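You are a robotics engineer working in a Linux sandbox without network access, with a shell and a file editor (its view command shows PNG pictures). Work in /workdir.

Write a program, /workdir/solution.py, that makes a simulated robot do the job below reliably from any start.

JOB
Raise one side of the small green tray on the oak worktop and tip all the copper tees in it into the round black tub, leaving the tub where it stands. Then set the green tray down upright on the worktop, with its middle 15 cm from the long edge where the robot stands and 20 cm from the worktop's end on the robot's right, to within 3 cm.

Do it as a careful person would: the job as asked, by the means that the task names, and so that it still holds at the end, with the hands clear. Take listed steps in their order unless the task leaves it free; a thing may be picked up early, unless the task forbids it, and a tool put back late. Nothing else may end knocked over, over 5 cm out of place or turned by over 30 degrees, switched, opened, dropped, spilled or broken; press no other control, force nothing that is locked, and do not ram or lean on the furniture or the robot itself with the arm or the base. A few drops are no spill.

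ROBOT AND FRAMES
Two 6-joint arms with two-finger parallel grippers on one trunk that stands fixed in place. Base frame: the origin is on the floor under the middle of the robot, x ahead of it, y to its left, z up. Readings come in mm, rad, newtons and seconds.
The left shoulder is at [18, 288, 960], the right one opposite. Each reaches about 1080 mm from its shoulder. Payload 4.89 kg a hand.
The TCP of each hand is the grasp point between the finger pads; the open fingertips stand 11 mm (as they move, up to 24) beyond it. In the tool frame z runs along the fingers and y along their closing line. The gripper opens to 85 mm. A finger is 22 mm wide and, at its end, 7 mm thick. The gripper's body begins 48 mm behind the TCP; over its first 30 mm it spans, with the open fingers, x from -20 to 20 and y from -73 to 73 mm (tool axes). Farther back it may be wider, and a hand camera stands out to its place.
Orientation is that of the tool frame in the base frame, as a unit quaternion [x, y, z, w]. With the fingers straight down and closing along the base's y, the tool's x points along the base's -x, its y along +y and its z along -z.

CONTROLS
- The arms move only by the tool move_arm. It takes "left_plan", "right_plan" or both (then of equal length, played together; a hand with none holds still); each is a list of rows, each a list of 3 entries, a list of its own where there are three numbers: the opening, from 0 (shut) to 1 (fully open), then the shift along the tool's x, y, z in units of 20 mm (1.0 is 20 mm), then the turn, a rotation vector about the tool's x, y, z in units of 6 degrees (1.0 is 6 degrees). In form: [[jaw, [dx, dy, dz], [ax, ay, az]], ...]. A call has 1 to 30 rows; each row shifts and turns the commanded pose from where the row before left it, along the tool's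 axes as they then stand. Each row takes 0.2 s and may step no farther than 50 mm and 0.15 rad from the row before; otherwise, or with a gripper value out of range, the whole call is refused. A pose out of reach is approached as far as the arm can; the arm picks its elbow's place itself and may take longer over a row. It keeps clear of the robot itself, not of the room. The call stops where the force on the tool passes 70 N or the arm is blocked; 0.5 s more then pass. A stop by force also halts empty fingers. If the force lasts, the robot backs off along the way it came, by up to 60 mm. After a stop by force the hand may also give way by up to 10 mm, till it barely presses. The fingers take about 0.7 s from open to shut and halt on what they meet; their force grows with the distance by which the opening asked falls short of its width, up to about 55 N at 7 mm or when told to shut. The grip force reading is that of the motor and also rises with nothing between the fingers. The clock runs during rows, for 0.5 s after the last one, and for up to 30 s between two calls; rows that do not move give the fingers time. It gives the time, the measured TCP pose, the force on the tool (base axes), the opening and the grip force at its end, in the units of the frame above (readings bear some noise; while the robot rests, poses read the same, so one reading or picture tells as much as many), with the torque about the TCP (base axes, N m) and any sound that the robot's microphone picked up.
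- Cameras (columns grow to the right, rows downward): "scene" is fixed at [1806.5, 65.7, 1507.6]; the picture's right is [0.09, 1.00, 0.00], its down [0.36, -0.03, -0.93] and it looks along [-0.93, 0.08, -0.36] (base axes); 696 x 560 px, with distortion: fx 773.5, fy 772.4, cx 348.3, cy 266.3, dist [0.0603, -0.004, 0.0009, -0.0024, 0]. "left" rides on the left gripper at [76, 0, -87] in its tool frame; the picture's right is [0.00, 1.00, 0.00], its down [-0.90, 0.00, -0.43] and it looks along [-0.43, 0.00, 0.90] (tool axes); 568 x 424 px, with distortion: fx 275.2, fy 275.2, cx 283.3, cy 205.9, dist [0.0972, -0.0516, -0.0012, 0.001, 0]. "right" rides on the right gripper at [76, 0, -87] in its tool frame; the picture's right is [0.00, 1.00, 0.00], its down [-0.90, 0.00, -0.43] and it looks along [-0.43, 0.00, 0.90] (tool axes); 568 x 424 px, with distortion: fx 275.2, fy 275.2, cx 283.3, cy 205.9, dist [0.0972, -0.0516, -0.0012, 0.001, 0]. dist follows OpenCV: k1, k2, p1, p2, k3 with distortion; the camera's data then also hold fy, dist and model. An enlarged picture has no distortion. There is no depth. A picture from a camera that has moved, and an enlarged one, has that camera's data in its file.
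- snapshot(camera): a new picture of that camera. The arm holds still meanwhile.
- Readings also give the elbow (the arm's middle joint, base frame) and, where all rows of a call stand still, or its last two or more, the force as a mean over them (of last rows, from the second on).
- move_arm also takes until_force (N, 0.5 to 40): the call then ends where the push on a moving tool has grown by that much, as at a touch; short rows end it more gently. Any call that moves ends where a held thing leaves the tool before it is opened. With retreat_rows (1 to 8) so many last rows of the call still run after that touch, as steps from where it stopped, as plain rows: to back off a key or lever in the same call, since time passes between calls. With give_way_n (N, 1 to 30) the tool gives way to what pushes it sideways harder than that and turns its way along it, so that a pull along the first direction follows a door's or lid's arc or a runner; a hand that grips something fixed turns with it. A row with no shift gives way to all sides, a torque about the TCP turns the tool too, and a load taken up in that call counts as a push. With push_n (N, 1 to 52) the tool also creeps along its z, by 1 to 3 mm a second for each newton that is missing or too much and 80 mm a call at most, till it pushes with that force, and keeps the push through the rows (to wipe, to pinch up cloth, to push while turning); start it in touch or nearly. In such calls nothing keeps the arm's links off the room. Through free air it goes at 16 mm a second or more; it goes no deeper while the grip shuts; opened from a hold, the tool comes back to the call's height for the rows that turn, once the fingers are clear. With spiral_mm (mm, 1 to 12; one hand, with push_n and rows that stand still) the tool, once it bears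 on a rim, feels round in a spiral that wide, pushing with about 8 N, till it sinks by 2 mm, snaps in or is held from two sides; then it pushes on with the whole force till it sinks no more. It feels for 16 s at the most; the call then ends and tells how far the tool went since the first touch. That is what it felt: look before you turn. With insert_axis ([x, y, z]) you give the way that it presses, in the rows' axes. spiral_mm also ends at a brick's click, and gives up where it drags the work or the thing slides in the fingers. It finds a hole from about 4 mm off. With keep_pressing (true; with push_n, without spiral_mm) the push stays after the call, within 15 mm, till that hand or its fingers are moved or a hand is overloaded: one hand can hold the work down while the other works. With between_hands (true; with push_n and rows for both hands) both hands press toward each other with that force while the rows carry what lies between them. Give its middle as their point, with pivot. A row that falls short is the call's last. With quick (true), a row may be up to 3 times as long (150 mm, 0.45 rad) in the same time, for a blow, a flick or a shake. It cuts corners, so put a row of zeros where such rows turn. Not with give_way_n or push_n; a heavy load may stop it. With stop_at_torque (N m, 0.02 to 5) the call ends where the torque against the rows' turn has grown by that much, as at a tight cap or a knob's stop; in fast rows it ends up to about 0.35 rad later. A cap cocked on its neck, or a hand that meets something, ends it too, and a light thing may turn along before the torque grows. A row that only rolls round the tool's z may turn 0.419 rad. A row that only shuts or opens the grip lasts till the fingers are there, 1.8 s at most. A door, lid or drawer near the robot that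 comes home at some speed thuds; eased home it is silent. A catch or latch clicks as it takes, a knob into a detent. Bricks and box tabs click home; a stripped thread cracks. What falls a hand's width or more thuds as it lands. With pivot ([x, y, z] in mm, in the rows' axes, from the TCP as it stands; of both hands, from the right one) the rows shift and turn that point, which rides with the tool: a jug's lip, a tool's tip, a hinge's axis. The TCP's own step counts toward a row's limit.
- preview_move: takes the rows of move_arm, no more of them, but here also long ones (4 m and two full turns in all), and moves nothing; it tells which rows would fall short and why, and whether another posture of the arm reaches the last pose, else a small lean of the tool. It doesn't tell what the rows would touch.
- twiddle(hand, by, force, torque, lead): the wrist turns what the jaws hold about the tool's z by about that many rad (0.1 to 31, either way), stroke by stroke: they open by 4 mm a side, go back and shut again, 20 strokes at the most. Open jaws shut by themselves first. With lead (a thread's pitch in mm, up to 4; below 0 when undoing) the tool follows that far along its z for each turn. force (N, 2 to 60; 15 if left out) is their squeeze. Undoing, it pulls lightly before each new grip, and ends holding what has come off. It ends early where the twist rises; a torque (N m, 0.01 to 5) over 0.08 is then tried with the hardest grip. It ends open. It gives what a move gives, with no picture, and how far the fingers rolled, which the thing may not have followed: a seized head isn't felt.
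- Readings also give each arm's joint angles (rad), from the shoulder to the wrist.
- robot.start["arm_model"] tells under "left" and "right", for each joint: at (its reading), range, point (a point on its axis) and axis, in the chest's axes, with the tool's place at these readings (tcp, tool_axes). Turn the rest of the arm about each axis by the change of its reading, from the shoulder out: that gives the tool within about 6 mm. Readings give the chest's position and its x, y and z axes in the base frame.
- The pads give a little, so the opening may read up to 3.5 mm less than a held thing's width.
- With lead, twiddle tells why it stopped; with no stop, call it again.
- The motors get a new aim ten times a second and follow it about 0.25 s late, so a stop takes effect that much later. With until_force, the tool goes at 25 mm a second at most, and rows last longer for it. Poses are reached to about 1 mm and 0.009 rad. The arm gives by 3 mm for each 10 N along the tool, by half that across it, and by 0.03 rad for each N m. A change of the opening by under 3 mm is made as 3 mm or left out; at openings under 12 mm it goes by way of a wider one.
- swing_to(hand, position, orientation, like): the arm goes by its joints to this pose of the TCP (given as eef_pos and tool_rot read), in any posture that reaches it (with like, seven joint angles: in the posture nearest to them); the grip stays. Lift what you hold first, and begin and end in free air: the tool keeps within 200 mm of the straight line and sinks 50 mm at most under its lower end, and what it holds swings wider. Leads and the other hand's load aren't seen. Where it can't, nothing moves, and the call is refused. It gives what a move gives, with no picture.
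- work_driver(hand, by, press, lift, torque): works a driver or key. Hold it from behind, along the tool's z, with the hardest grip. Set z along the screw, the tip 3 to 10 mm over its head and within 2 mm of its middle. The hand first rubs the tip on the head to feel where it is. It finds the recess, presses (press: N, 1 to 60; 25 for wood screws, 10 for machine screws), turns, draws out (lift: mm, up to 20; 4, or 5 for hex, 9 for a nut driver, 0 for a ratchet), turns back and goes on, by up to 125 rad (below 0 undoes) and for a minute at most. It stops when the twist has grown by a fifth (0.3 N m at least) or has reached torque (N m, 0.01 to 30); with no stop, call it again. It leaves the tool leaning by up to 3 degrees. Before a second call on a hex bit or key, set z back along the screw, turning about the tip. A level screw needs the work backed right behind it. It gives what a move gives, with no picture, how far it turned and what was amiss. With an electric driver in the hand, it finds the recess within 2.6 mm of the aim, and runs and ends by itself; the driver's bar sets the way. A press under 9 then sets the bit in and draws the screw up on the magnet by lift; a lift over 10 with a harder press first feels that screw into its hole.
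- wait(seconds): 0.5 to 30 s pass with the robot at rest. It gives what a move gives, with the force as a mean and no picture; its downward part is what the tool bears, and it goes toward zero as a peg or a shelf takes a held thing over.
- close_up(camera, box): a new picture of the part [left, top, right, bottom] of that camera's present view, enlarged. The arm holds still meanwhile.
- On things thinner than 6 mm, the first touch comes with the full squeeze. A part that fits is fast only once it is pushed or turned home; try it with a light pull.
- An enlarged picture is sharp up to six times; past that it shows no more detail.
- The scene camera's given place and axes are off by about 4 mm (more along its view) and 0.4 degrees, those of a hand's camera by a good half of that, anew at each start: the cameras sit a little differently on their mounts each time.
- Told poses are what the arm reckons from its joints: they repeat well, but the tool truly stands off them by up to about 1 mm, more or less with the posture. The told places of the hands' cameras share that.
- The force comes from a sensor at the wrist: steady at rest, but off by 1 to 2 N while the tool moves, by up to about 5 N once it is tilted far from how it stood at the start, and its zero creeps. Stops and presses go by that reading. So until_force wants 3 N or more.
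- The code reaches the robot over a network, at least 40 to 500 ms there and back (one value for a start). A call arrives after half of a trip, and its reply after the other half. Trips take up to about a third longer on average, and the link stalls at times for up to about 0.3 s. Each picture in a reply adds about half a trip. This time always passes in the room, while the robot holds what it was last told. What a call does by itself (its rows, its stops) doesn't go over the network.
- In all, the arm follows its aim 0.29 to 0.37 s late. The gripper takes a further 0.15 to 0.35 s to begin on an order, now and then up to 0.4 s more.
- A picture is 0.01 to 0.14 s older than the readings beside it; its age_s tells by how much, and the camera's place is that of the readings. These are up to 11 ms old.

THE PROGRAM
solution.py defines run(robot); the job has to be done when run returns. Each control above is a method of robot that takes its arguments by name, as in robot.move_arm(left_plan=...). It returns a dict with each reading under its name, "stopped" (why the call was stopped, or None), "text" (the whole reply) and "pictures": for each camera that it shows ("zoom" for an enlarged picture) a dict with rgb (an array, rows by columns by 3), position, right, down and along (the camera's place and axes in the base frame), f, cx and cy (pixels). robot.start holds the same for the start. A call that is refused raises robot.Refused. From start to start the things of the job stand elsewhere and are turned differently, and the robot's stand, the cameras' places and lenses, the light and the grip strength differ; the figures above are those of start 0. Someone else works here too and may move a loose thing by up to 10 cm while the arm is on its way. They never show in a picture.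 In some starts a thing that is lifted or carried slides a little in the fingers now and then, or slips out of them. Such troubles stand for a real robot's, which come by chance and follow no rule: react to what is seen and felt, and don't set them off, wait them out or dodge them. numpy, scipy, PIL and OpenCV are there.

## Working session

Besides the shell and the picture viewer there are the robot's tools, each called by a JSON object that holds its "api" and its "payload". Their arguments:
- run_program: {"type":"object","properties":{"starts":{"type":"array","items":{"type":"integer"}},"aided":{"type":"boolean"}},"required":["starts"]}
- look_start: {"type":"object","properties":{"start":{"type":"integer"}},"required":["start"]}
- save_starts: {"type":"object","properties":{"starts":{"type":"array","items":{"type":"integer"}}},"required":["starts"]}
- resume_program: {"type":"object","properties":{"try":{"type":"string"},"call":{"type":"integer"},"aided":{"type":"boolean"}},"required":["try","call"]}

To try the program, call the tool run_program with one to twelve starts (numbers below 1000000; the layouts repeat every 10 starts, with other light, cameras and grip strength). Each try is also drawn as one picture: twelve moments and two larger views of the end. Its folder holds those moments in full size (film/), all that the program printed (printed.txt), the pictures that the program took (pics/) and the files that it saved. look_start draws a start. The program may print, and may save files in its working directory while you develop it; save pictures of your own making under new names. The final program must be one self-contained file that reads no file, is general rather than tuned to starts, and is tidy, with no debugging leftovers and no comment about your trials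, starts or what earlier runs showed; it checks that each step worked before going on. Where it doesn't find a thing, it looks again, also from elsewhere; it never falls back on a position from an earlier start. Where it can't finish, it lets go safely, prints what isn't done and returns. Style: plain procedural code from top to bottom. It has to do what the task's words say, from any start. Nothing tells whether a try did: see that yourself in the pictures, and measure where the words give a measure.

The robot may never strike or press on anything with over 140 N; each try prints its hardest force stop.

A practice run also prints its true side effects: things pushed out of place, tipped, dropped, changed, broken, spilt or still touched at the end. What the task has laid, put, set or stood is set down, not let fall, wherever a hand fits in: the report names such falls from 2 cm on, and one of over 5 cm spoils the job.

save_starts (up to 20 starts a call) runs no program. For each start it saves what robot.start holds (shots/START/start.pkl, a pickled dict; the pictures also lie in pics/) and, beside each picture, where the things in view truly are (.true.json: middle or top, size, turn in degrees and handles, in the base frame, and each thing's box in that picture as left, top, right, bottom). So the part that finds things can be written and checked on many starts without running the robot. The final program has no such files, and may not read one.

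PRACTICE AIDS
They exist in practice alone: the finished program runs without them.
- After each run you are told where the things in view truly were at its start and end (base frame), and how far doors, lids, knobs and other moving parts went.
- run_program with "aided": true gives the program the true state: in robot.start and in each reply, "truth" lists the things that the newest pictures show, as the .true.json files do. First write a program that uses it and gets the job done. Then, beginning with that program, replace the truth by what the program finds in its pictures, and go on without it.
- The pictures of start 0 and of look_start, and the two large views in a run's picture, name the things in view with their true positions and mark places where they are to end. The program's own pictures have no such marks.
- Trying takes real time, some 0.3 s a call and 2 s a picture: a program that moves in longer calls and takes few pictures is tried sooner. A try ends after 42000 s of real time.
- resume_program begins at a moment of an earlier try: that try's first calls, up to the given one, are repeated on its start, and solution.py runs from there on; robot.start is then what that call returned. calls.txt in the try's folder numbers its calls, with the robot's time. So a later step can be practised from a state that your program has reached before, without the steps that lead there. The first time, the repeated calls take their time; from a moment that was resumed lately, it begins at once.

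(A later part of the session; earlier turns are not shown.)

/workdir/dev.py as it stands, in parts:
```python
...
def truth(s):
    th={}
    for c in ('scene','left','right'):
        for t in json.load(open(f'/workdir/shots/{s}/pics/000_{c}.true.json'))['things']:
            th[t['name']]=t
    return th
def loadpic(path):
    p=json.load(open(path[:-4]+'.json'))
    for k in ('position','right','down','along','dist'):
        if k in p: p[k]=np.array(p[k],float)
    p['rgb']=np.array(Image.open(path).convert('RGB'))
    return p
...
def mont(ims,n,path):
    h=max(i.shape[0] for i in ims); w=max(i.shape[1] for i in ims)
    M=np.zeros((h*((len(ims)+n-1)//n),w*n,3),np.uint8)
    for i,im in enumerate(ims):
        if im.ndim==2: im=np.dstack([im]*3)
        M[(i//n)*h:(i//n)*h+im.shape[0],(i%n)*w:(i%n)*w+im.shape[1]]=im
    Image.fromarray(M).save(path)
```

View /workdir/pics/goal.png

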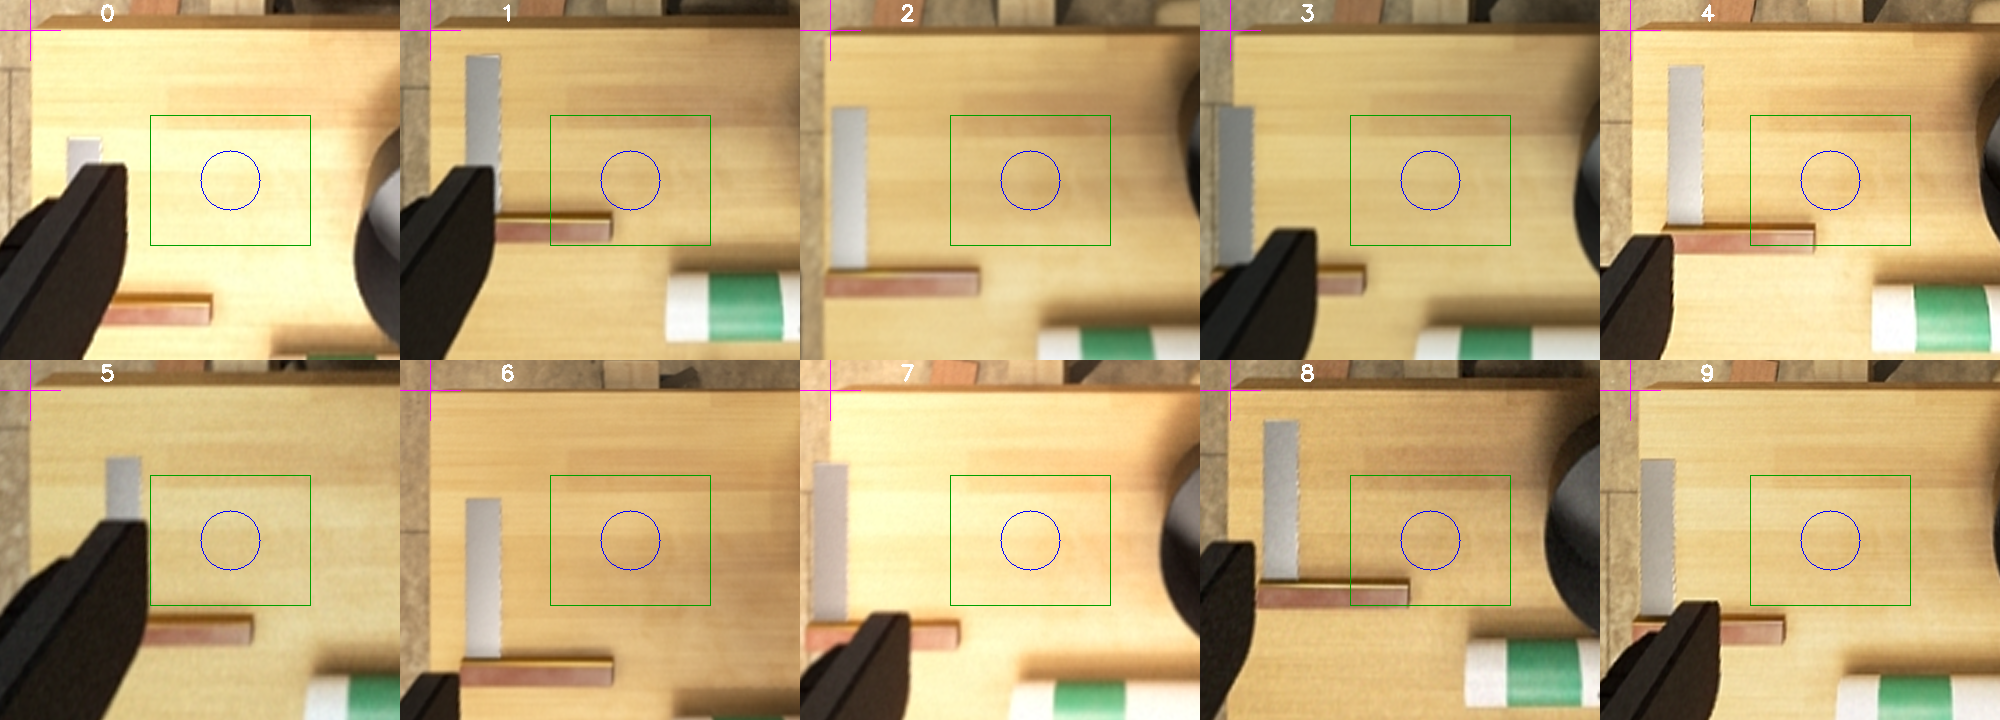

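```bash
cd /workdir; cat > solution.py <<'E'
import numpy as np
from scipy.spatial.transform import Rotation as Rot
def pose(s,h): return np.array(s[h+'_eef_pos']),Rot.from_quat(s[h+'_tool_rot']).as_matrix()
def go(robot,s,h,p,R,jaw,**k):
    p0,R0=pose(s,h); rv=Rot.from_matrix(R0.T@R).as_rotvec()
    n=int(max(1,np.ceil(np.linalg.norm(p-p0)/35),np.ceil(np.linalg.norm(rv)/.13)))
    rows=[]
    for i in range(n):
        Ri=R0@Rot.from_rotvec(rv*i/n).as_matrix()
        rows.append([jaw,list(Ri.T@(p-p0)/n/20),list(np.degrees(rv/n)/6)])
    return robot.move_arm(**{h+'_plan':rows},**k)
def proj(pic,P):
    d=np.asarray(P,float)-pic['position'];z=d@pic['along']
    return pic['cx']+pic['f']*(d@pic['right'])/z,pic['cy']+pic['f']*(d@pic['down'])/z,pic['f']/z
def zoom(robot,cam,pic,P,r):
    u,v,k=proj(pic,P);H,W=pic['rgb'].shape[:2]
    b=[int(max(0,u-r*k)),int(max(0,v-r*k)),int(min(W,u+r*k)),int(min(H,v+r*k))]
    z=robot.close_up(camera=cam,box=b); print(b,z['text'],{a:(c if a!='rgb' else c.shape) for a,c in z['pictures']['zoom'].items()},list(z))
def run(robot):
    s=robot.start
    T={t['name']:t for t in s['truth']}
    D=np.diag([-1.,1,-1])
    tray=np.array(T['tees tray']['centre']);tub=np.array(T['mixing tub']['centre']);c=np.array(T['oak worktop']['top'])
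    goal=c+[-150,-400,0]
    zoom(robot,'scene',s['pictures']['scene'],tray,110)
    zoom(robot,'scene',s['pictures']['scene'],tub,120)
    R=Rot.from_euler('y',15,degrees=True).as_matrix()@D
    s=go(robot,s,'left',tray+[70,0,170],R,1)
    print(s['text'],list(s['pictures']))
    s=robot.snapshot(camera='left'); print(s['text'],list(s))
    zoom(robot,'left',s['pictures']['left'],tray,110)
    s=robot.wait(seconds=.5)
    s=go(robot,s,'right',goal+[90,-60,250],R,1)
    q=robot.snapshot(camera='right')
    s=go(robot,s,'left',tray+[0,0,120],D,0)
    s=robot.move_arm(left_plan=[[0,[0,0,0],[0,0,0]]])
    print(s['text'])
    zoom(robot,'scene',robot.start['pictures']['scene'],pose(s,'left')[0]+[0,0,120],170)
    s=go(robot,s,'left',tray+[0,0,120],Rot.from_euler('z',90,degrees=True).as_matrix()@D,0)
    zoom(robot,'scene',robot.start['pictures']['scene'],pose(s,'left')[0]+[0,0,120],170)
    print(robot.preview_move(left_plan=[[0,[0,0,0],[0,15,0]],[0,[0,0,0],[0,5,0]]]))
E
```

```text
(no output)
```

{"api": "run_program", "payload": {"starts": [11], "aided": true}}

```text
start 11: the program ran to its end; ended at 12 s after 14 calls; force stops 0; side effects: none; picture: runs/002_start11/film.png
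truly, at the start (base frame, mm): tees tray middle [576.0, 300.0, 860.0], turned 90.0 degrees; mixing tub middle [600.0, 65.0, 878.0], turned 89.0 degrees; copper tee middle [535.0, 264.0, 852.0], turned 86.0 degrees; copper tee middle [573.0, 267.0, 852.0], turned 90.0 degrees; copper tee middle [537.0, 318.0, 852.0], turned 91.0 degrees; copper tee middle [576.0, 321.0, 852.0], turned 90.0 degrees; oak worktop top [780.0, 200.0, 840.0], turned 90.0 degrees; fresh sealant cartridge middle [736.0, -4.0, 864.0], turned 90.0 degrees; hand extractor switch middle [864.0, 310.0, 914.0], turned to -0.0 degrees (shut 0.0, open 40.0); try square middle [597.0, -290.0, 846.0], turned 90.0 degrees
truly, at the end (base frame, mm): tees tray middle [576.0, 300.0, 860.0], turned 90.0 degrees; mixing tub middle [600.0, 65.0, 878.0], turned 89.0 degrees; copper tee middle [535.0, 264.0, 852.0], turned 86.0 degrees; copper tee middle [573.0, 267.0, 852.0], turned 90.0 degrees; copper tee middle [537.0, 318.0, 852.0], turned 91.0 degrees; copper tee middle [576.0, 321.0, 852.0], turned 90.0 degrees; oak worktop top [780.0, 200.0, 840.0], turned 90.0 degrees; try square middle [597.0, -290.0, 846.0], turned 90.0 degrees; hand extractor switch middle [864.0, 310.0, 914.0], turned to -0.0 degrees (shut 0.0, open 40.0); fresh sealant cartridge middle [736.0, -4.0, 864.0], turned 90.0 degrees; sealant gun middle [911.0, -93.0, 866.0], turned 90.0 degrees; hand extractor middle [928.0, 421.0, 871.0], turned 90.0 degrees; yellow duster middle [767.0, 552.0, 843.0], its own corners [[866.0, 448.0, 841.0], [873.0, 645.0, 843.0], [674.0, 652.0, 843.0], [668.0, 455.0, 843.0]], 100% lying open; sealant gun trigger middle [931.0, -118.0, 854.0], turned to -0.0 degrees (shut 0.0, open 22.0); loaded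 sealant cartridge middle [856.0, 46.0, 868.0], turned 90.0 degrees
truly, parts that move: hand extractor switch turns from 0 (shut) to 40 (open) degrees: -0 at the start, -0 to -0 on the way, -0 at the end; sealant gun trigger turns from 0 (shut) to 22 (open) degrees: -0 at the start, -0 to -0 on the way, -0 at the end
{'name': 'tees tray', 'centre': [576.0, 300.0, 860.0], 'size': [160.0, 130.0, 40.0], 'yaw': 90.0, 'tilt': 0, 'foot_top_z': [840.0, 880.0]}, {'name': 'mixing tub', 'centre': [600.0, 65.0, 878.0], 'size': [190.0, 185.0, 75.0], 'yaw': 89.0, 'tilt': 0, 'foot_top_z': [840.0, 915.0]}, {'name': 'copper tee', 'centre': [535.0, 264.0, 852.0], 'size': [48.0, 32.0, 19.0], 'yaw': 86.0, 'tilt': 0, 'foot_top_z': [842.0, 861.0]}, {'name': 'copper tee', 'centre': [573.0, 267.0, 852.0], 'size': [48.0, 32.0, 19.0], 'yaw': 90.0, 'tilt': 0, 'foot_top_z': [842.0, 861.0]}, {'name': 'copper tee', 'centre': [537.0, 318.0, 852.0], 'size': [48.0, 32.0, 19.0], 'yaw': 91.0, 'tilt': 0, 'foot_top_z': [842.0, 861.0]}, {'name': 'copper tee', 'centre': [576.0, 321.0, 852.0], 'size': [48.0, 32.0, 19.0], 'yaw': 90.0, 'tilt': 0, 'foot_top_z': [842.0, 861.0]}, {'name': 'oak worktop', 'top': [780.0, 200.0, 840.0], 'size': [1100.0, 560.0], 'yaw': 90.0}, {'name': 'try square', 'centre': [597.0, -290.0, 846.0], 'size': [150.0, 181.0, 12.0], 'yaw': 90.0, 'tilt': 0, 'foot_top_z': [840.0, 852.0]}, {'name': 'hand extractor switch', 'centre': [864.0, 310.0, 914.0], 'handles': [[862.0, 310.0, 919.0]], 'moves': 'turns', 'axis': [0.0, 1.0, 0.0], 'pivot': [868.0, 310.0, 903.0], 'now': -0.0, 'shut_open': [0.0, 40.0]}, {'name': 'fresh sealant cartridge', 'centre': [736.0, -4.0, 864.0], 'size': [308.0, 48.0, 48.0], 'yaw': 90.0, 'tilt': 0, 'foot_top_z': [840.0, 888.0]}, {'name': 'sealant gun', 'centre': [911.0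, -93.0, 866.0], 'size': [421.0, 161.0, 52.0], 'yaw': 90.0, 'tilt': 0, 'foot_top_z': [840.0, 892.0], 'handles': [[936.0, -170.0, 854.0]]}, {'name': 'hand extractor', 'centre': [928.0, 421.0, 871.0], 'size': [318.0, 62.0, 182.0], 'yaw': 90.0, 'tilt': 90, 'foot_top_z': [840.0, 903.0], 'handles': [[955.0, 327.0, 871.0]]}, {'name': 'yellow duster', 'centre': [767.0, 552.0, 843.0], 'corners': [[668.0, 455.0, 843.0], [866.0, 448.0, 841.0], [873.0, 645.0, 843.0], [674.0, 652.0, 843.0]], 'top_z': 845.0, 'own_corners': [[866.0, 448.0, 841.0], [873.0, 645.0, 843.0], [674.0, 652.0, 843.0], [668.0, 455.0, 843.0]], 'lies_open': 1.0}, {'name': 'sealant gun trigger', 'centre': [931.0, -118.0, 854.0], 'handles': [[951.0, -112.0, 854.0]], 'moves': 'turns', 'axis': [0.0, 0.0, -1.0], 'pivot': [876.0, -135.0, 854.0], 'now': -0.0, 'shut_open': [0.0, 22.0]}, {'name': 'loaded sealant cartridge', 'centre': [856.0, 46.0, 868.0], 'size': [308.0, 48.0, 48.0], 'yaw': 90.0, 'tilt': 0, 'foot_top_z': [844.0, 893.0]}], 'pictures': {}}
```

```bash
cd /workdir; ls runs/002_start11 runs/002_start11/pics; cut -c1-900 runs/002_start11/printed.txt | grep -v '^right_\|^chest' | head -60; cat runs/002_start11/calls.txt | cut -c1-120
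python3 -c "
from dev import *
import glob
f=sorted(glob.glob('runs/002_start11/pics/*zoom*.png'));print(f)
mont([loadpic(x)['rgb'] for x in f],3,'pics/a.png')
"
```

```text
runs/002_start11:
calls.txt
film
film.png
pics
printed.txt
solution.py

runs/002_start11/pics:
000_left.json
000_left.png
000_right.json
000_right.png
000_scene.json
000_scene.png
001_zoom.json
001_zoom.png
002_zoom.json
002_zoom.png
004_left.json
004_left.png
005_zoom.json
005_zoom.png
009_right.json
009_right.png
012_zoom.json
012_zoom.png
015_zoom.json
015_zoom.png
[305, 303, 430, 428] 4.51 times; it has an f, cx and cy of its own {'position': array([1730.6,  483.4, 1495.6]), 'right': array([-0.1855,  0.9826,  0.    ]), 'down': array([ 0.3518,  0.0664, -0.9337]), 'along': array([-0.9175, -0.1732, -0.358 ]), 'f': 3380.5, 'cx': 261.3, 'cy': -165.4, 'age_s': 0.039, 'rgb': (562, 696, 3)} ['stopped', 'text', '4.51 times; it has an f, cx and cy of its own', 'truth', 'pictures']
[167, 283, 302, 419] 4.14 times; it has an f, cx and cy of its own {'position': array([1730.6,  483.4, 1495.6]), 'right': array([-0.1855,  0.9826,  0.    ]), 'down': array([ 0.3518,  0.0664, -0.9337]), 'along': array([-0.9175, -0.1732, -0.358 ]), 'f': 3104.9, 'cx': 816.5, 'cy': -69.0, 'age_s': 0.05, 'rgb': (562, 696, 3)} ['stopped', 'text', '4.14 times; it has an f, cx and cy of its own', 'truth', 'pictures']
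t: 2.1
left_eef_pos: [646.1, 299.3, 1030.7]
left_tool_rot: [0.0, 0.991, 0.001, -0.131]
left_contact_force: [-0.4, 0.0, 0.3]
left_torque: [0.02, -0.08, 0.01]
left_opening: 85.2
left_finger_force: 0.2
left_joint angles: [-0.019, 0.393, 0.0, 1.337, 1.468, 1.58, -0.021]
left_elbow: [222.9, 415.9, 1352.8]
left joints allow a turn about the tool's z of: [2.967, -2.967]
taken ['stopped', 'text', 'taken', 'truth', 'pictures']
[168, 19, 396, 247] 1.90 times; it has an f, cx and cy of its own {'position': array([ 596.5,  300. , 1133.4]), 'right': array([0.0025, 1.    , 0.0021]), 'down': array([ 0.9834, -0.0029,  0.1817]), 'along': array([ 0.1817,  0.0016, -0.9834]), 'f': 523.2, 'cx': 286.5, 'cy': 343.2, 'age_s': 0.046, 'rgb': (421, 568, 3)} ['stopped', 'text', '1.90 times; it has an f, cx and cy of its own', 'truth', 'pictures']
t: 8.6
left_eef_pos: [576.4, 299.9, 979.9]
left_tool_rot: [0.001, 1.0, -0.002, 0.002]
left_contact_force: [0.0, -0.1, -0.3]
left_mean force: [0.09, 0.01, 0.04]
left_torque: [0.01, 0.01, 0.0]
left_opening: 0.0
left_finger_force: 33.0
left_joint angles: [-0.028, 0.127, 0.0, 1.862, 1.993, 1.567, -0.03]
left_elbow: [114.1, 414.8, 1382.0]
left joints allow a turn about the tool's z of: [2.967, -2.967]
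[265, 133, 472, 340] 2.71 times; it has an f, cx and cy of its own {'position': array([1730.6,  483.4, 1495.6]), 'right': array([-0.1855,  0.9826,  0.    ]), 'down': array([ 0.3518,  0.0664, -0.9337]), 'along': array([-0.9175, -0.1732, -0.358 ]), 'f': 2035.1, 'cx': 293.1, 'cy': 361.6, 'age_s': 0.045, 'rgb': (562, 696, 3)} ['stopped', 'text', '2.71 times; it has an f, cx and cy of its own', 'truth', 'pictures']
[265, 133, 472, 340] 2.71 times; it has an f, cx and cy of its own {'position': array([1730.6,  483.4, 1495.6]), 'right': array([-0.1855,  0.9826,  0.    ]), 'down': array([ 0.3518,  0.0664, -0.9337]), 'along': array([-0.9175, -0.1732, -0.358 ]), 'f': 2035.1, 'cx': 293.1, 'cy': 361.6, 'age_s': 0.032, 'rgb': (562, 696, 3)} ['stopped', 'text', '2.71 times; it has an f, cx and cy of its own', 'truth', 'pictures']
{'stopped': None, 'text': 'every row is in reach', 'every row is in reach': '', 'truth': [{'name': 'tees tray', 'centre': [576.0, 300.0, 860.0], 'size': [160.0, 130.0, 40.0], 'yaw': 90.0, 'tilt': 0, 'foot_top_z': [840.0, 880.0]}, {'name': 'mixing tub', 'centre': [600.0, 65.0, 878.0], 'size': [190.0, 185.0, 75.0], 'yaw': 89.0, 'tilt': 0, 'foot_top_z': [840.0, 915.0]}, {'name': 'copper tee', 'centre': [535.0, 264.0, 852.0], 'size': [48.0, 32.0, 19.0], 'yaw': 86.0, 'tilt': 0, 'foot_top_z': [842.0, 861.0]}, {'name': 'copper tee', 'centre': [573.0, 267.0, 852.0], 'size': [48.0, 32.0, 19.0], 'yaw': 90.0, 'tilt': 0, 'foot_top_z': [842.0, 861.0]}, {'name': 'copper tee', 'centre': [537.0, 318.0, 852.0], 'size': [48.0, 32.0, 19.0], 'yaw': 91.0, 'tilt': 0, 'foot_top_z': [842.0, 861.0]}, {'name': 'copper tee', 'centre': [576.0, 321.0, 852.0], 'size': [48.0, 32.0, 19.0], 'yaw': 90.0, 'tilt': 0, 'foot
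1 0.1 s close_up
2 0.2 s close_up
3 2.1 s move_arm
4 2.1 s snapshot
5 2.2 s close_up
6 3.3 s wait
7 5.8 s move_arm
8 5.8 s snapshot
9 7.8 s move_arm
10 8.6 s move_arm
11 8.7 s close_up
12 12.0 s move_arm
13 12.1 s close_up
14 12.2 s preview_move
['runs/002_start11/pics/001_zoom.png', 'runs/002_start11/pics/002_zoom.png', 'runs/002_start11/pics/005_zoom.png', 'runs/002_start11/pics/012_zoom.png', 'runs/002_start11/pics/015_zoom.png']
```

View /workdir/pics/a.png

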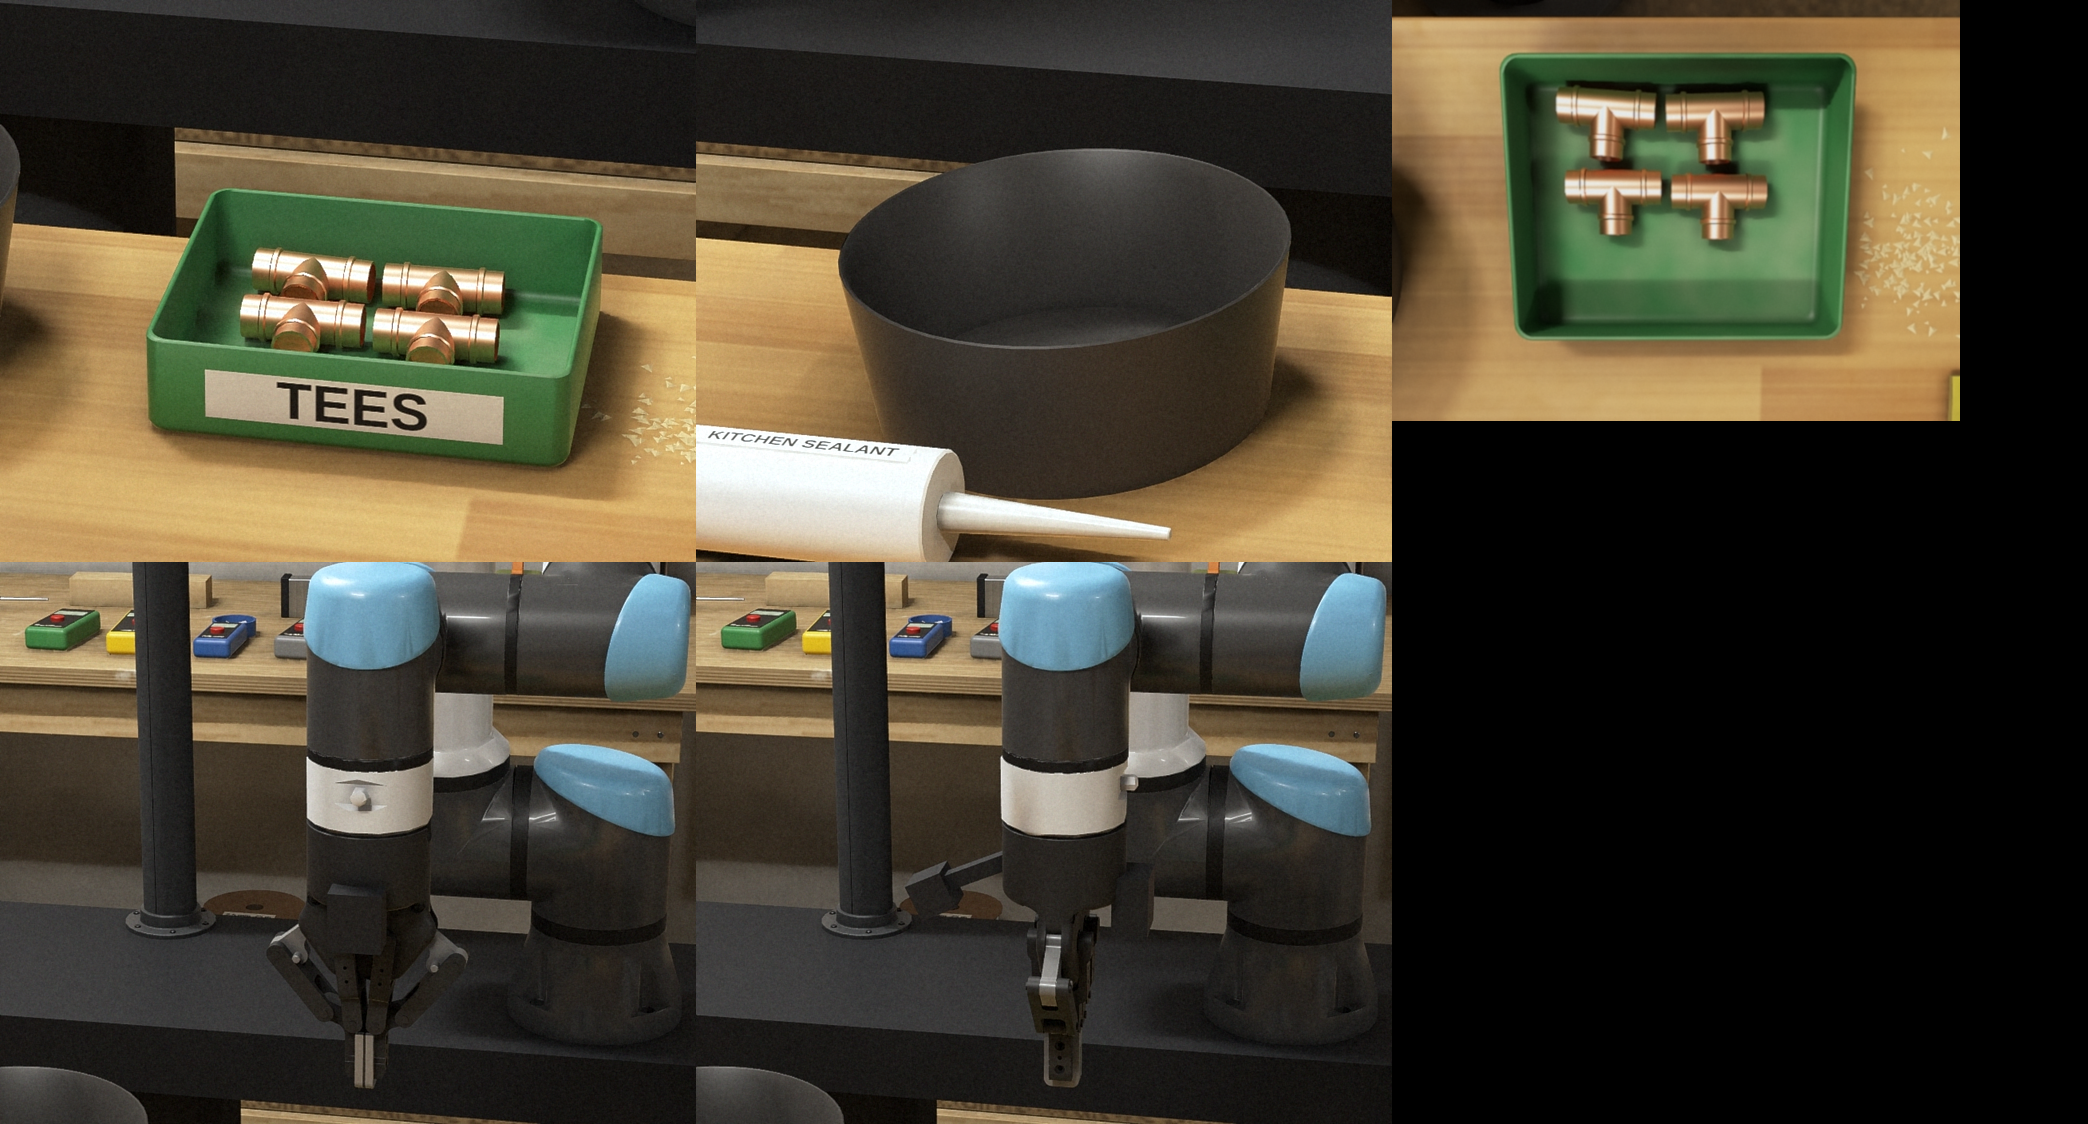

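```bash
cd /workdir; cat > kin.py <<'E'
import numpy as np
from scipy.spatial.transform import Rotation as Rot
TOP=840.; TRAY=np.array([160.,130.,40.]); TUB_R=94.; TUB_H=75.
UP=np.array([0,0,1.])
def frame(p=(0,0,0),axes='z',deg=0.):
    T=np.eye(4); T[:3,:3]=Rot.from_euler(axes,deg,degrees=True).as_matrix(); T[:3,3]=p; return T
def apply(T,P): return np.asarray(P,float)@T[:3,:3].T+T[:3,3]
BALLS=np.array([[x,y,z,r] for x,y0,z,r in [(-8,14,-26,13),(8,14,-26,13),(0,30,-45,19),(0,48,-66,18),(0,30,-78,20)] for y in (-y0,y0)]
  +[[0,0,z,41] for z in range(-112,-280,-30)]+[[-45,0,-95,26],[81,0,-98,22],[52,0,-112,14]],float)
BASE={'left':np.array([60,420,960.]),'right':np.array([60,-420,960.])}
def arm(hand,T):
    z=T[:3,2]; W=T[:3,3]-242*z; v=W-BASE[hand]; d=-134 if hand=='left' else 134
    th=np.arctan2(v[1],v[0])-np.arcsin(d/max(np.hypot(v[0],v[1]),135))
    u=np.array([-np.sin(th),np.cos(th),0]); w=np.cross(z,u); bend=np.linalg.norm(w); w/=bend
    K=W-100*w; F=K-d*u; reach=np.linalg.norm(F-BASE[hand])
    roll=np.arctan2(np.cross(-w,T[:3,0])@z,-w@T[:3,0])
    B=np.vstack([np.c_[apply(T,BALLS[:,:3]),BALLS[:,3]],np.c_[[W-50*w,K-20*w,(K+F)/2,F-np.sign(d)*20*u],[44,46,44,46]]])
    return B,reach,bend,roll
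def clear(B,tub,edge):
    h=np.hypot(B[:,0]-tub[0],B[:,1]-tub[1])
    a=np.hypot(np.maximum(h-TUB_R,0),np.maximum(B[:,2]-TOP-TUB_H,0))-B[:,3]
    b=np.hypot(np.maximum(edge-B[:,0],0),np.maximum(B[:,2]-TOP,0))-B[:,3]
    return a.min(),b[6:].min()
# tray frame: origin bottom centre, +x the pour direction. grip on wall y=+-64
def grip(side,s,lean):
    return frame((s,side*63.8,31))@frame(axes='y',deg=-lean)@frame(axes='x',deg=180)
def pour(tub,yaw,tilt):
    depth=np.interp(tilt,[40,80,110,135],[-12,25,25,10])
    heel=TOP+TUB_H-depth+max(0,-40*np.cos(np.radians(tilt)))
    return frame((tub[0],tub[1],heel),'z',yaw)@frame((-30,0,0),'y',tilt)@frame((-80,0,0))
E
cat > srch.py <<'E'
from kin import *
from dev import truth
for lean,s in [(40,-10),(45,0),(45,-15),(50,0)]:
  G=grip(1,s,lean); print('lean',lean,'s',s)
  for L in (0,1,2,3,5,7,8):
    t=truth(L); tray=t['tees tray']['centre']; tub=t['mixing tub']['centre']; c=t['oak worktop']['top']; edge=c[0]-300; goal=(c[0]-150,c[1]-400)
    def ev(Ts):
        r=[arm('left',T@G) for T in Ts]; cl=np.array([clear(x[0],tub,edge) for x in r]).min(0)
        return cl[0],cl[1],817-max(x[1] for x in r),np.degrees(np.arcsin(min(1,min(x[2] for x in r)))),np.degrees(max(abs(x[3]) for x in r))
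    f=lambda v:'/'.join('%d'%x for x in v)
    o=f'{L} pick '+f(ev([frame((tray[0],tray[1],TOP),'z',-90)]))+' goal '+f(ev([frame((*goal,TOP),'z',-90)]))
    for yaw in (-130,-145,-160,-175,-190):
        o+=f'  {yaw}: '+f(ev([pour(tub,yaw,k) for k in range(0,131,10)]))
    print(o)
E
python3 srch.py
```

```text
lean 40 s -10
0 pick 199/48/205/50/76 goal 4/48/68/55/124  -130: 40/33/-50/6/180  -145: 7/-9/-78/7/67  -160: 11/-9/-128/22/49  -175: 39/-7/-163/40/34  -190: 40/4/-184/59/19
1 pick 149/48/332/52/67 goal 54/48/139/54/122  -130: 40/33/81/6/180  -145: 7/-9/36/6/65  -160: 11/-4/-8/22/47  -175: 38/22/-39/39/31  -190: 40/44/-57/60/16
2 pick 168/48/294/50/77 goal 50/48/108/55/125  -130: 40/33/25/12/180  -145: 12/-9/38/0/79  -160: 6/5/-13/15/55  -175: 23/34/-51/31/39  -190: 40/53/-76/51/24
3 pick 145/48/239/50/86 goal 36/48/36/56/127  -130: 40/33/-60/10/180  -145: 10/-9/-49/2/74  -160: 7/-6/-102/17/54  -175: 27/15/-142/34/38  -190: 40/32/-167/53/23
5 pick 186/48/244/50/76 goal 48/48/36/56/127  -130: 40/33/5/9/180  -145: 9/-9/0/3/72  -160: 8/14/-50/18/52  -175: 29/45/-87/35/36  -190: 40/65/-110/54/21
7 pick 153/48/293/50/80 goal 27/48/108/55/125  -130: 40/33/-1/11/180  -145: 11/-9/9/1/77  -160: 7/-7/-42/16/54  -175: 25/13/-81/32/38  -190: 40/31/-105/52/23
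8 pick 210/48/328/52/67 goal 31/48/139/54/122  -130: 40/33/40/10/180  -145: 11/-9/37/2/74  -160: 7/1/-12/17/53  -175: 27/29/-48/33/37  -190: 40/49/-71/53/22
lean 45 s 0
0 pick 191/40/206/46/74 goal 11/40/71/50/125  -130: 35/34/-20/7/139  -145: 1/19/-84/9/67  -160: 14/6/-134/23/50  -175: 35/7/-171/40/34  -190: 35/16/-193/60/19
1 pick 142/40/332/47/64 goal 33/40/142/50/123  -130: 35/34/89/7/141  -145: 1/21/30/9/66  -160: 13/14/-15/23/48  -175: 35/33/-47/40/32  -190: 35/46/-65/61/17
2 pick 161/40/296/45/76 goal 29/40/110/51/127  -130: 35/34/65/12/157  -145: 20/34/33/5/79  -160: 6/27/-19/16/56  -175: 28/45/-59/32/39  -190: 35/60/-84/51/24
3 pick 137/40/242/45/85 goal 27/40/39/52/129  -130: 35/34/-14/11/154  -145: 3/34/-54/6/75  -160: 8/13/-108/18/55  -175: 32/27/-149/35/39  -190: 35/41/-175/53/24
5 pick 179/40/246/45/75 goal 27/40/39/52/129  -130: 35/34/54/10/151  -145: 1/34/-5/6/72  -160: 9/32/-57/19/53  -175: 34/54/-95/36/37  -190: 35/70/-119/55/22
7 pick 146/40/295/45/79 goal 29/40/110/51/127  -130: 35/34/41/12/156  -145: 11/34/4/5/77  -160: 7/13/-48/17/55  -175: 29/26/-88/33/39  -190: 35/39/-114/52/24
8 pick 203/40/328/47/65 goal 33/40/142/50/123  -130: 35/34/85/11/154  -145: 5/34/32/5/75  -160: 8/22/-18/18/53  -175: 31/40/-56/34/37  -190: 35/56/-79/54/22
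lean 45 s -15
0 pick 206/40/205/46/73 goal -2/40/80/50/124  -130: 46/46/-26/8/142  -145: 10/33/-92/8/67  -160: 23/18/-145/23/49  -175: 46/20/-184/40/34  -190: 46/30/-206/59/19
1 pick 156/40/330/48/63 goal 35/40/151/49/122  -130: 46/46/82/8/144  -145: 10/36/21/8/67  -160: 22/28/-26/22/47  -175: 46/47/-60/39/32  -190: 46/61/-79/60/17
2 pick 175/40/295/46/74 goal 30/40/120/51/126  -130: 46/46/58/13/158  -145: 46/46/25/5/83  -160: 15/41/-29/15/56  -175: 36/58/-71/31/39  -190: 46/72/-97/51/24
3 pick 151/40/244/45/83 goal 28/40/48/51/128  -130: 46/46/-21/11/155  -145: 21/46/-62/5/76  -160: 17/27/-119/18/55  -175: 40/41/-161/34/39  -190: 46/54/-189/53/24
5 pick 193/40/245/46/73 goal 28/40/48/51/128  -130: 46/46/46/11/153  -145: 17/46/-14/6/73  -160: 18/46/-68/18/52  -175: 42/68/-107/35/37  -190: 46/84/-132/54/22
7 pick 160/40/296/45/77 goal 21/40/120/51/126  -130: 46/46/34/12/157  -145: 33/46/-3/5/78  -160: 16/27/-59/16/55  -175: 37/40/-100/33/39  -190: 46/53/-127/52/24
8 pick 218/40/326/48/63 goal 25/40/151/49/122  -130: 46/46/78/12/155  -145: 25/46/23/5/76  -160: 17/36/-29/17/53  -175: 39/54/-68/34/37  -190: 46/69/-93/53/22
lean 50 s 0
0 pick 193/31/206/41/71 goal 8/31/77/46/127  -130: 37/44/-27/11/119  -145: 15/44/-95/12/68  -160: 22/33/-148/25/50  -175: 37/31/-187/41/35  -190: 37/37/-210/60/20
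1 pick 144/31/330/43/60 goal 12/31/149/45/125  -130: 37/44/81/11/120  -145: 16/44/19/12/67  -160: 21/43/-29/25/48  -175: 37/50/-63/41/32  -190: 37/57/-82/62/17
2 pick 163/31/297/41/72 goal 7/31/117/47/129  -130: 37/44/92/15/139  -145: 37/44/23/10/80  -160: 14/51/-32/18/56  -175: 36/65/-74/33/40  -190: 37/76/-100/52/24
3 pick 139/31/245/40/83 goal 5/31/45/48/130  -130: 37/44/6/14/135  -145: 32/44/-64/10/76  -160: 16/44/-121/20/55  -175: 37/50/-164/36/39  -190: 37/58/-192/54/24
5 pick 181/31/246/41/71 goal 5/31/45/48/130  -130: 37/44/51/13/132  -145: 28/44/-16/10/74  -160: 17/54/-70/21/53  -175: 37/69/-110/37/37  -190: 37/80/-135/56/22
7 pick 148/31/297/40/76 goal 7/31/117/47/129  -130: 37/44/63/14/137  -145: 37/44/-5/10/78  -160: 15/44/-61/19/56  -175: 37/49/-103/34/39  -190: 37/58/-130/53/24
8 pick 205/31/326/43/61 goal 12/31/149/45/125  -130: 37/44/88/14/135  -145: 34/44/21/10/76  -160: 16/48/-32/20/54  -175: 37/60/-71/36/38  -190: 37/69/-96/54/22
```

```bash
cd /workdir; (cat kin.py; cat <<'E'
S={}
def pose(h):
    T=np.eye(4); T[:3,3]=S[h+'_eef_pos']; T[:3,:3]=Rot.from_quat(S[h+'_tool_rot']).as_matrix(); return T
def move(robot,h,way,jaw,mm=35,rad=.13,**k):
    rows=[]; A=pose(h)
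    for B in way:
        rv=Rot.from_matrix(A[:3,:3].T@B[:3,:3]).as_rotvec(); d=B[:3,3]-A[:3,3]
        n=int(max(1,np.ceil(np.linalg.norm(d)/mm),np.ceil(np.linalg.norm(rv)/rad)))
        for i in range(n):
            Ri=A[:3,:3]@Rot.from_rotvec(rv*i/n).as_matrix()
            rows.append([jaw,(Ri.T@d/n/20).tolist(),(np.degrees(rv/n)/6).tolist()])
        A=B
    for i in range(0,len(rows),30):
        r=robot.move_arm(**{h+'_plan':rows[i:i+30]},**k); S.update(r); log(h,r)
        if r['stopped']: return r['stopped']
    e=np.linalg.inv(way[-1])@pose(h); print('   err',e[:3,3].round(1),np.degrees(Rot.from_matrix(e[:3,:3]).as_rotvec()).round(1))
def log(h,r):
    print(r['t'],h,r[h+'_eef_pos'],'F',r.get(h+'_mean force',r[h+'_contact_force']),'T',r[h+'_torque'],'open',r[h+'_opening'],r[h+'_finger_force'],r[h+'_joint angles'],r['stopped'],[l for l in r['text'].split('\n') if not l.startswith(('left_','right_','t:','left joints','right joints'))])
def jaws(robot,h,j):
    r=robot.move_arm(**{h+'_plan':[[j,[0,0,0],[0,0,0]]]}); S.update(r); log(h,r)
def look(robot,cam):
    r=robot.snapshot(camera=cam)
    print('   ',cam,[(t['name'][-4:],t['centre'],t['yaw'],t['tilt']) for t in r['truth'] if t['name'] in('tees tray','mixing tub','copper tee')])
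    return {t['name']:t for t in r['truth']}
def run(robot):
    S.update(robot.start)
    T={t['name']:t for t in S['truth']}
    c=np.array(T['oak worktop']['top']); goal=c+[-150,-400,0]
    tub=np.array(T['mixing tub']['centre'])
    move(robot,'right',[frame((tub[0]+20,tub[1]-370,1170),'z',-90)@frame(axes='y',deg=10)@frame(axes='x',deg=180)],1)
    G=grip(1,-5,45)
    tr=lambda:frame((*T['tees tray']['centre'][:2],TOP),'z',T['tees tray']['yaw']%180-180)
    move(robot,'left',[frame((0,0,120))@tr()@G],.25)
    T.update(look(robot,'left'))
    P=tr()
    move(robot,'left',[frame((0,0,50))@P@G],.25)
    T.update(look(robot,'left'))
    move(robot,'left',[P@G],.25,mm=10,until_force=6)
    jaws(robot,'left',0); jaws(robot,'left',0)
    T.update(look(robot,'left'))
    move(robot,'left',[frame((0,0,15))@P@G],0,mm=8)
    T.update(look(robot,'left'))
    move(robot,'left',[frame((0,0,95))@P@G],0,mm=15)
    T.update(look(robot,'left')); T.update(look(robot,'right'))
    tub=np.array(T['mixing tub']['centre'])
    move(robot,'left',[pour(tub,-90,0)@G],0,mm=20)
    T.update(look(robot,'left'))
    move(robot,'left',[pour(tub,-90,k)@G for k in range(5,46,5)]+[pour(tub,y,45)@G for y in range(-96,-181,-6)],0)
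    T.update(look(robot,'right'))
    move(robot,'left',[pour(tub,-180,k)@G for k in range(50,91,4)],0)
    T.update(look(robot,'right'))
    for a in (100,110,120,130):
        move(robot,'left',[pour(tub,-180,k)@G for k in range(a-8,a+1,2)],0)
        T.update(look(robot,'right'))
    T.update(look(robot,'left'))
    move(robot,'left',[pour(tub,-180,k)@G for k in range(129,44,-7)]+[pour(tub,y,45)@G for y in range(-174,-89,7)]+[pour(tub,-90,k)@G for k in range(42,-1,-7)],0)
    T.update(look(robot,'left'))
    Q=frame(goal,'z',-90)
    move(robot,'left',[frame((0,0,90))@Q@G,frame((0,0,12))@Q@G],0,mm=25)
    T.update(look(robot,'left'))
    move(robot,'left',[frame((0,0,-5))@Q@G],0,mm=2,until_force=4)
    jaws(robot,'left',.2)
    move(robot,'left',[frame((0,0,120))@Q@G],.2,mm=20)
    T.update(look(robot,'left'))
E
) > solution.py
```

```text
(no output)
```

{"api": "run_program", "payload": {"starts": [2], "aided": true}}

```text
start 2: the program ran to its end; ended at 59 s after 38 calls; force stops 0; side effects: none; picture: runs/003_start2/film.png
truly, at the start (base frame, mm): tees tray middle [620.0, 221.0, 860.0], turned 90.0 degrees; mixing tub middle [572.0, -16.0, 878.0], turned -128.0 degrees; copper tee middle [579.0, 185.0, 852.0], turned 86.0 degrees; copper tee middle [617.0, 188.0, 852.0], turned 90.0 degrees; copper tee middle [581.0, 239.0, 852.0], turned 91.0 degrees; copper tee middle [620.0, 242.0, 852.0], turned 90.0 degrees; oak worktop top [780.0, 150.0, 840.0], turned 90.0 degrees
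truly, at the end (base frame, mm): tees tray middle [629.0, -254.0, 860.0], turned 90.0 degrees; mixing tub middle [569.0, -16.0, 878.0], turned -128.0 degrees; copper tee middle [556.0, 3.0, 860.0], turned -178.0 degrees; copper tee middle [505.0, -22.0, 860.0], turned 108.0 degrees; copper tee middle [554.0, 39.0, 853.0], turned 21.0 degrees; copper tee middle [547.0, -40.0, 853.0], turned -124.0 degrees; oak worktop top [780.0, 150.0, 840.0], turned 90.0 degrees; fresh sealant cartridge middle [780.0, -83.0, 864.0], turned 90.0 degrees; try square middle [641.0, -369.0, 846.0], turned 90.0 degrees; sealant gun middle [955.0, -172.0, 866.0], turned 90.0 degrees; loaded sealant cartridge middle [900.0, -33.0, 868.0], turned 90.0 degrees; sealant gun trigger middle [975.0, -197.0, 854.0], turned to -0.0 degrees (shut 0.0, open 22.0)
truly, parts that move: hand extractor switch turns from 0 (shut) to 40 (open) degrees: -0 at the start, -0 to -0 on the way, -0 at the end; sealant gun trigger turns from 0 (shut) to 22 (open) degrees: -0 at the start, -0 to -0 on the way, -0 at the end

48.8 left [635.8, 98.5, 958.0] F [0.7, 1.9, -1.4] T [-0.22, 0.01, -0.1] open 2.4 31.4 [0.03, 0.387, 0.0, 1.801, 2.218, 0.787, 1.613] None ['chest position: [-0.1, 0.0, 959.8]', 'chest axes: [[1.0, 0.0001, -0.0001], [-0.0001, 1.0, -0.0001], [0.0001, 0.0001, 1.0]]']
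   err [0.4 0.  0.4] [-0.  -0.1  0. ]
    left [('tray', [572.0, 89.0, 942.0], 90.0, 1), (' tub', [569.0, -16.0, 878.0], -128.0, 0), (' tee', [556.0, 3.0, 860.0], -178.0, 90), (' tee', [505.0, -22.0, 860.0], 108.0, 90), (' tee', [554.0, 39.0, 853.0], 21.0, 0), (' tee', [547.0, -40.0, 853.0], -124.0, 0)]
53.6 left [693.7, -245.0, 884.1] F [1.1, 1.3, 1.5] T [-0.04, 0.07, -0.08] open 2.4 31.8 [0.496, 0.986, 0.0, 1.065, 2.491, 0.902, 2.222] None ['chest position: [-0.1, -0.1, 959.8]', 'chest axes: [[1.0, 0.0, 0.0], [0.0, 1.0, 0.0], [0.0, 0.0, 1.0]]']
   err [ 0.8  0.1 -0.8] [-0.  -0.3  0. ]
    left [('tray', [629.0, -254.0, 861.0], 90.0, 1), (' tub', [569.0, -16.0, 878.0], -128.0, 0), (' tee', [556.0, 3.0, 860.0], -178.0, 90), (' tee', [505.0, -22.0, 860.0], 108.0, 90), (' tee', [554.0, 39.0, 853.0], 21.0, 0), (' tee', [547.0, -40.0, 853.0], -124.0, 0)]
55.4 left [693.6, -244.9, 882.4] F [1.0, 2.4, 1.5] T [-0.2, 0.07, -0.1] open 2.4 31.6 [0.496, 0.988, 0.0, 1.065, 2.492, 0.904, 2.222] stopped in row 4 (left hand): the force on the tool changed by as much as was asked; the commanded pose now lies on the row's line, as far along as the tool got ['chest position: [-0.1, -0.1, 959.8]', 'chest axes: [[1.0, 0.0, 0.0], [0.0, 1.0, 0.0], [0.0, 0.0, 1.0]]', "stopped in row 4 (left hand): the force on the tool changed by as much as was asked; the commanded pose now lies on the row's line, as far along as the tool got"]
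56.9 left [693.5, -244.8, 882.3] F [1.15, 2.1, 0.57] T [-0.19, 0.13, -0.11] open 16.8 0.1 [0.494, 0.988, 0.0, 1.072, 2.506, 0.897, 2.224] None ['chest position: [-0.1, -0.1, 959.8]', 'chest axes: [[1.0, 0.0, 0.0], [0.0, 1.0, 0.0], [0.0, 0.0, 1.0]]']
59.0 left [693.7, -244.9, 991.6] F [1.1, 2.2, -0.6] T [-0.29, 0.11, -0.14] open 16.8 0.1 [0.494, 0.874, 0.0, 0.99, 2.311, 0.899, 2.224] None ['chest position: [-0.1, -0.1, 959.8]', 'chest axes: [[1.0, 0.0, 0.0], [0.0, 1.0, 0.0], [0.0, 0.0, 1.0]]']
   err [ 0.4  0.1 -0.5] [0.1 0.1 0.1]
    left [('tray', [629.0, -254.0, 860.0], 90.0, 0), (' tub', [569.0, -16.0, 878.0], -128.0, 0), (' tee', [556.0, 3.0, 860.0], -178.0, 90), (' tee', [505.0, -22.0, 860.0], 108.0, 90), (' tee', [554.0, 39.0, 853.0], 21.0, 0), (' tee', [547.0, -40.0, 853.0], -124.0, 0)]
```

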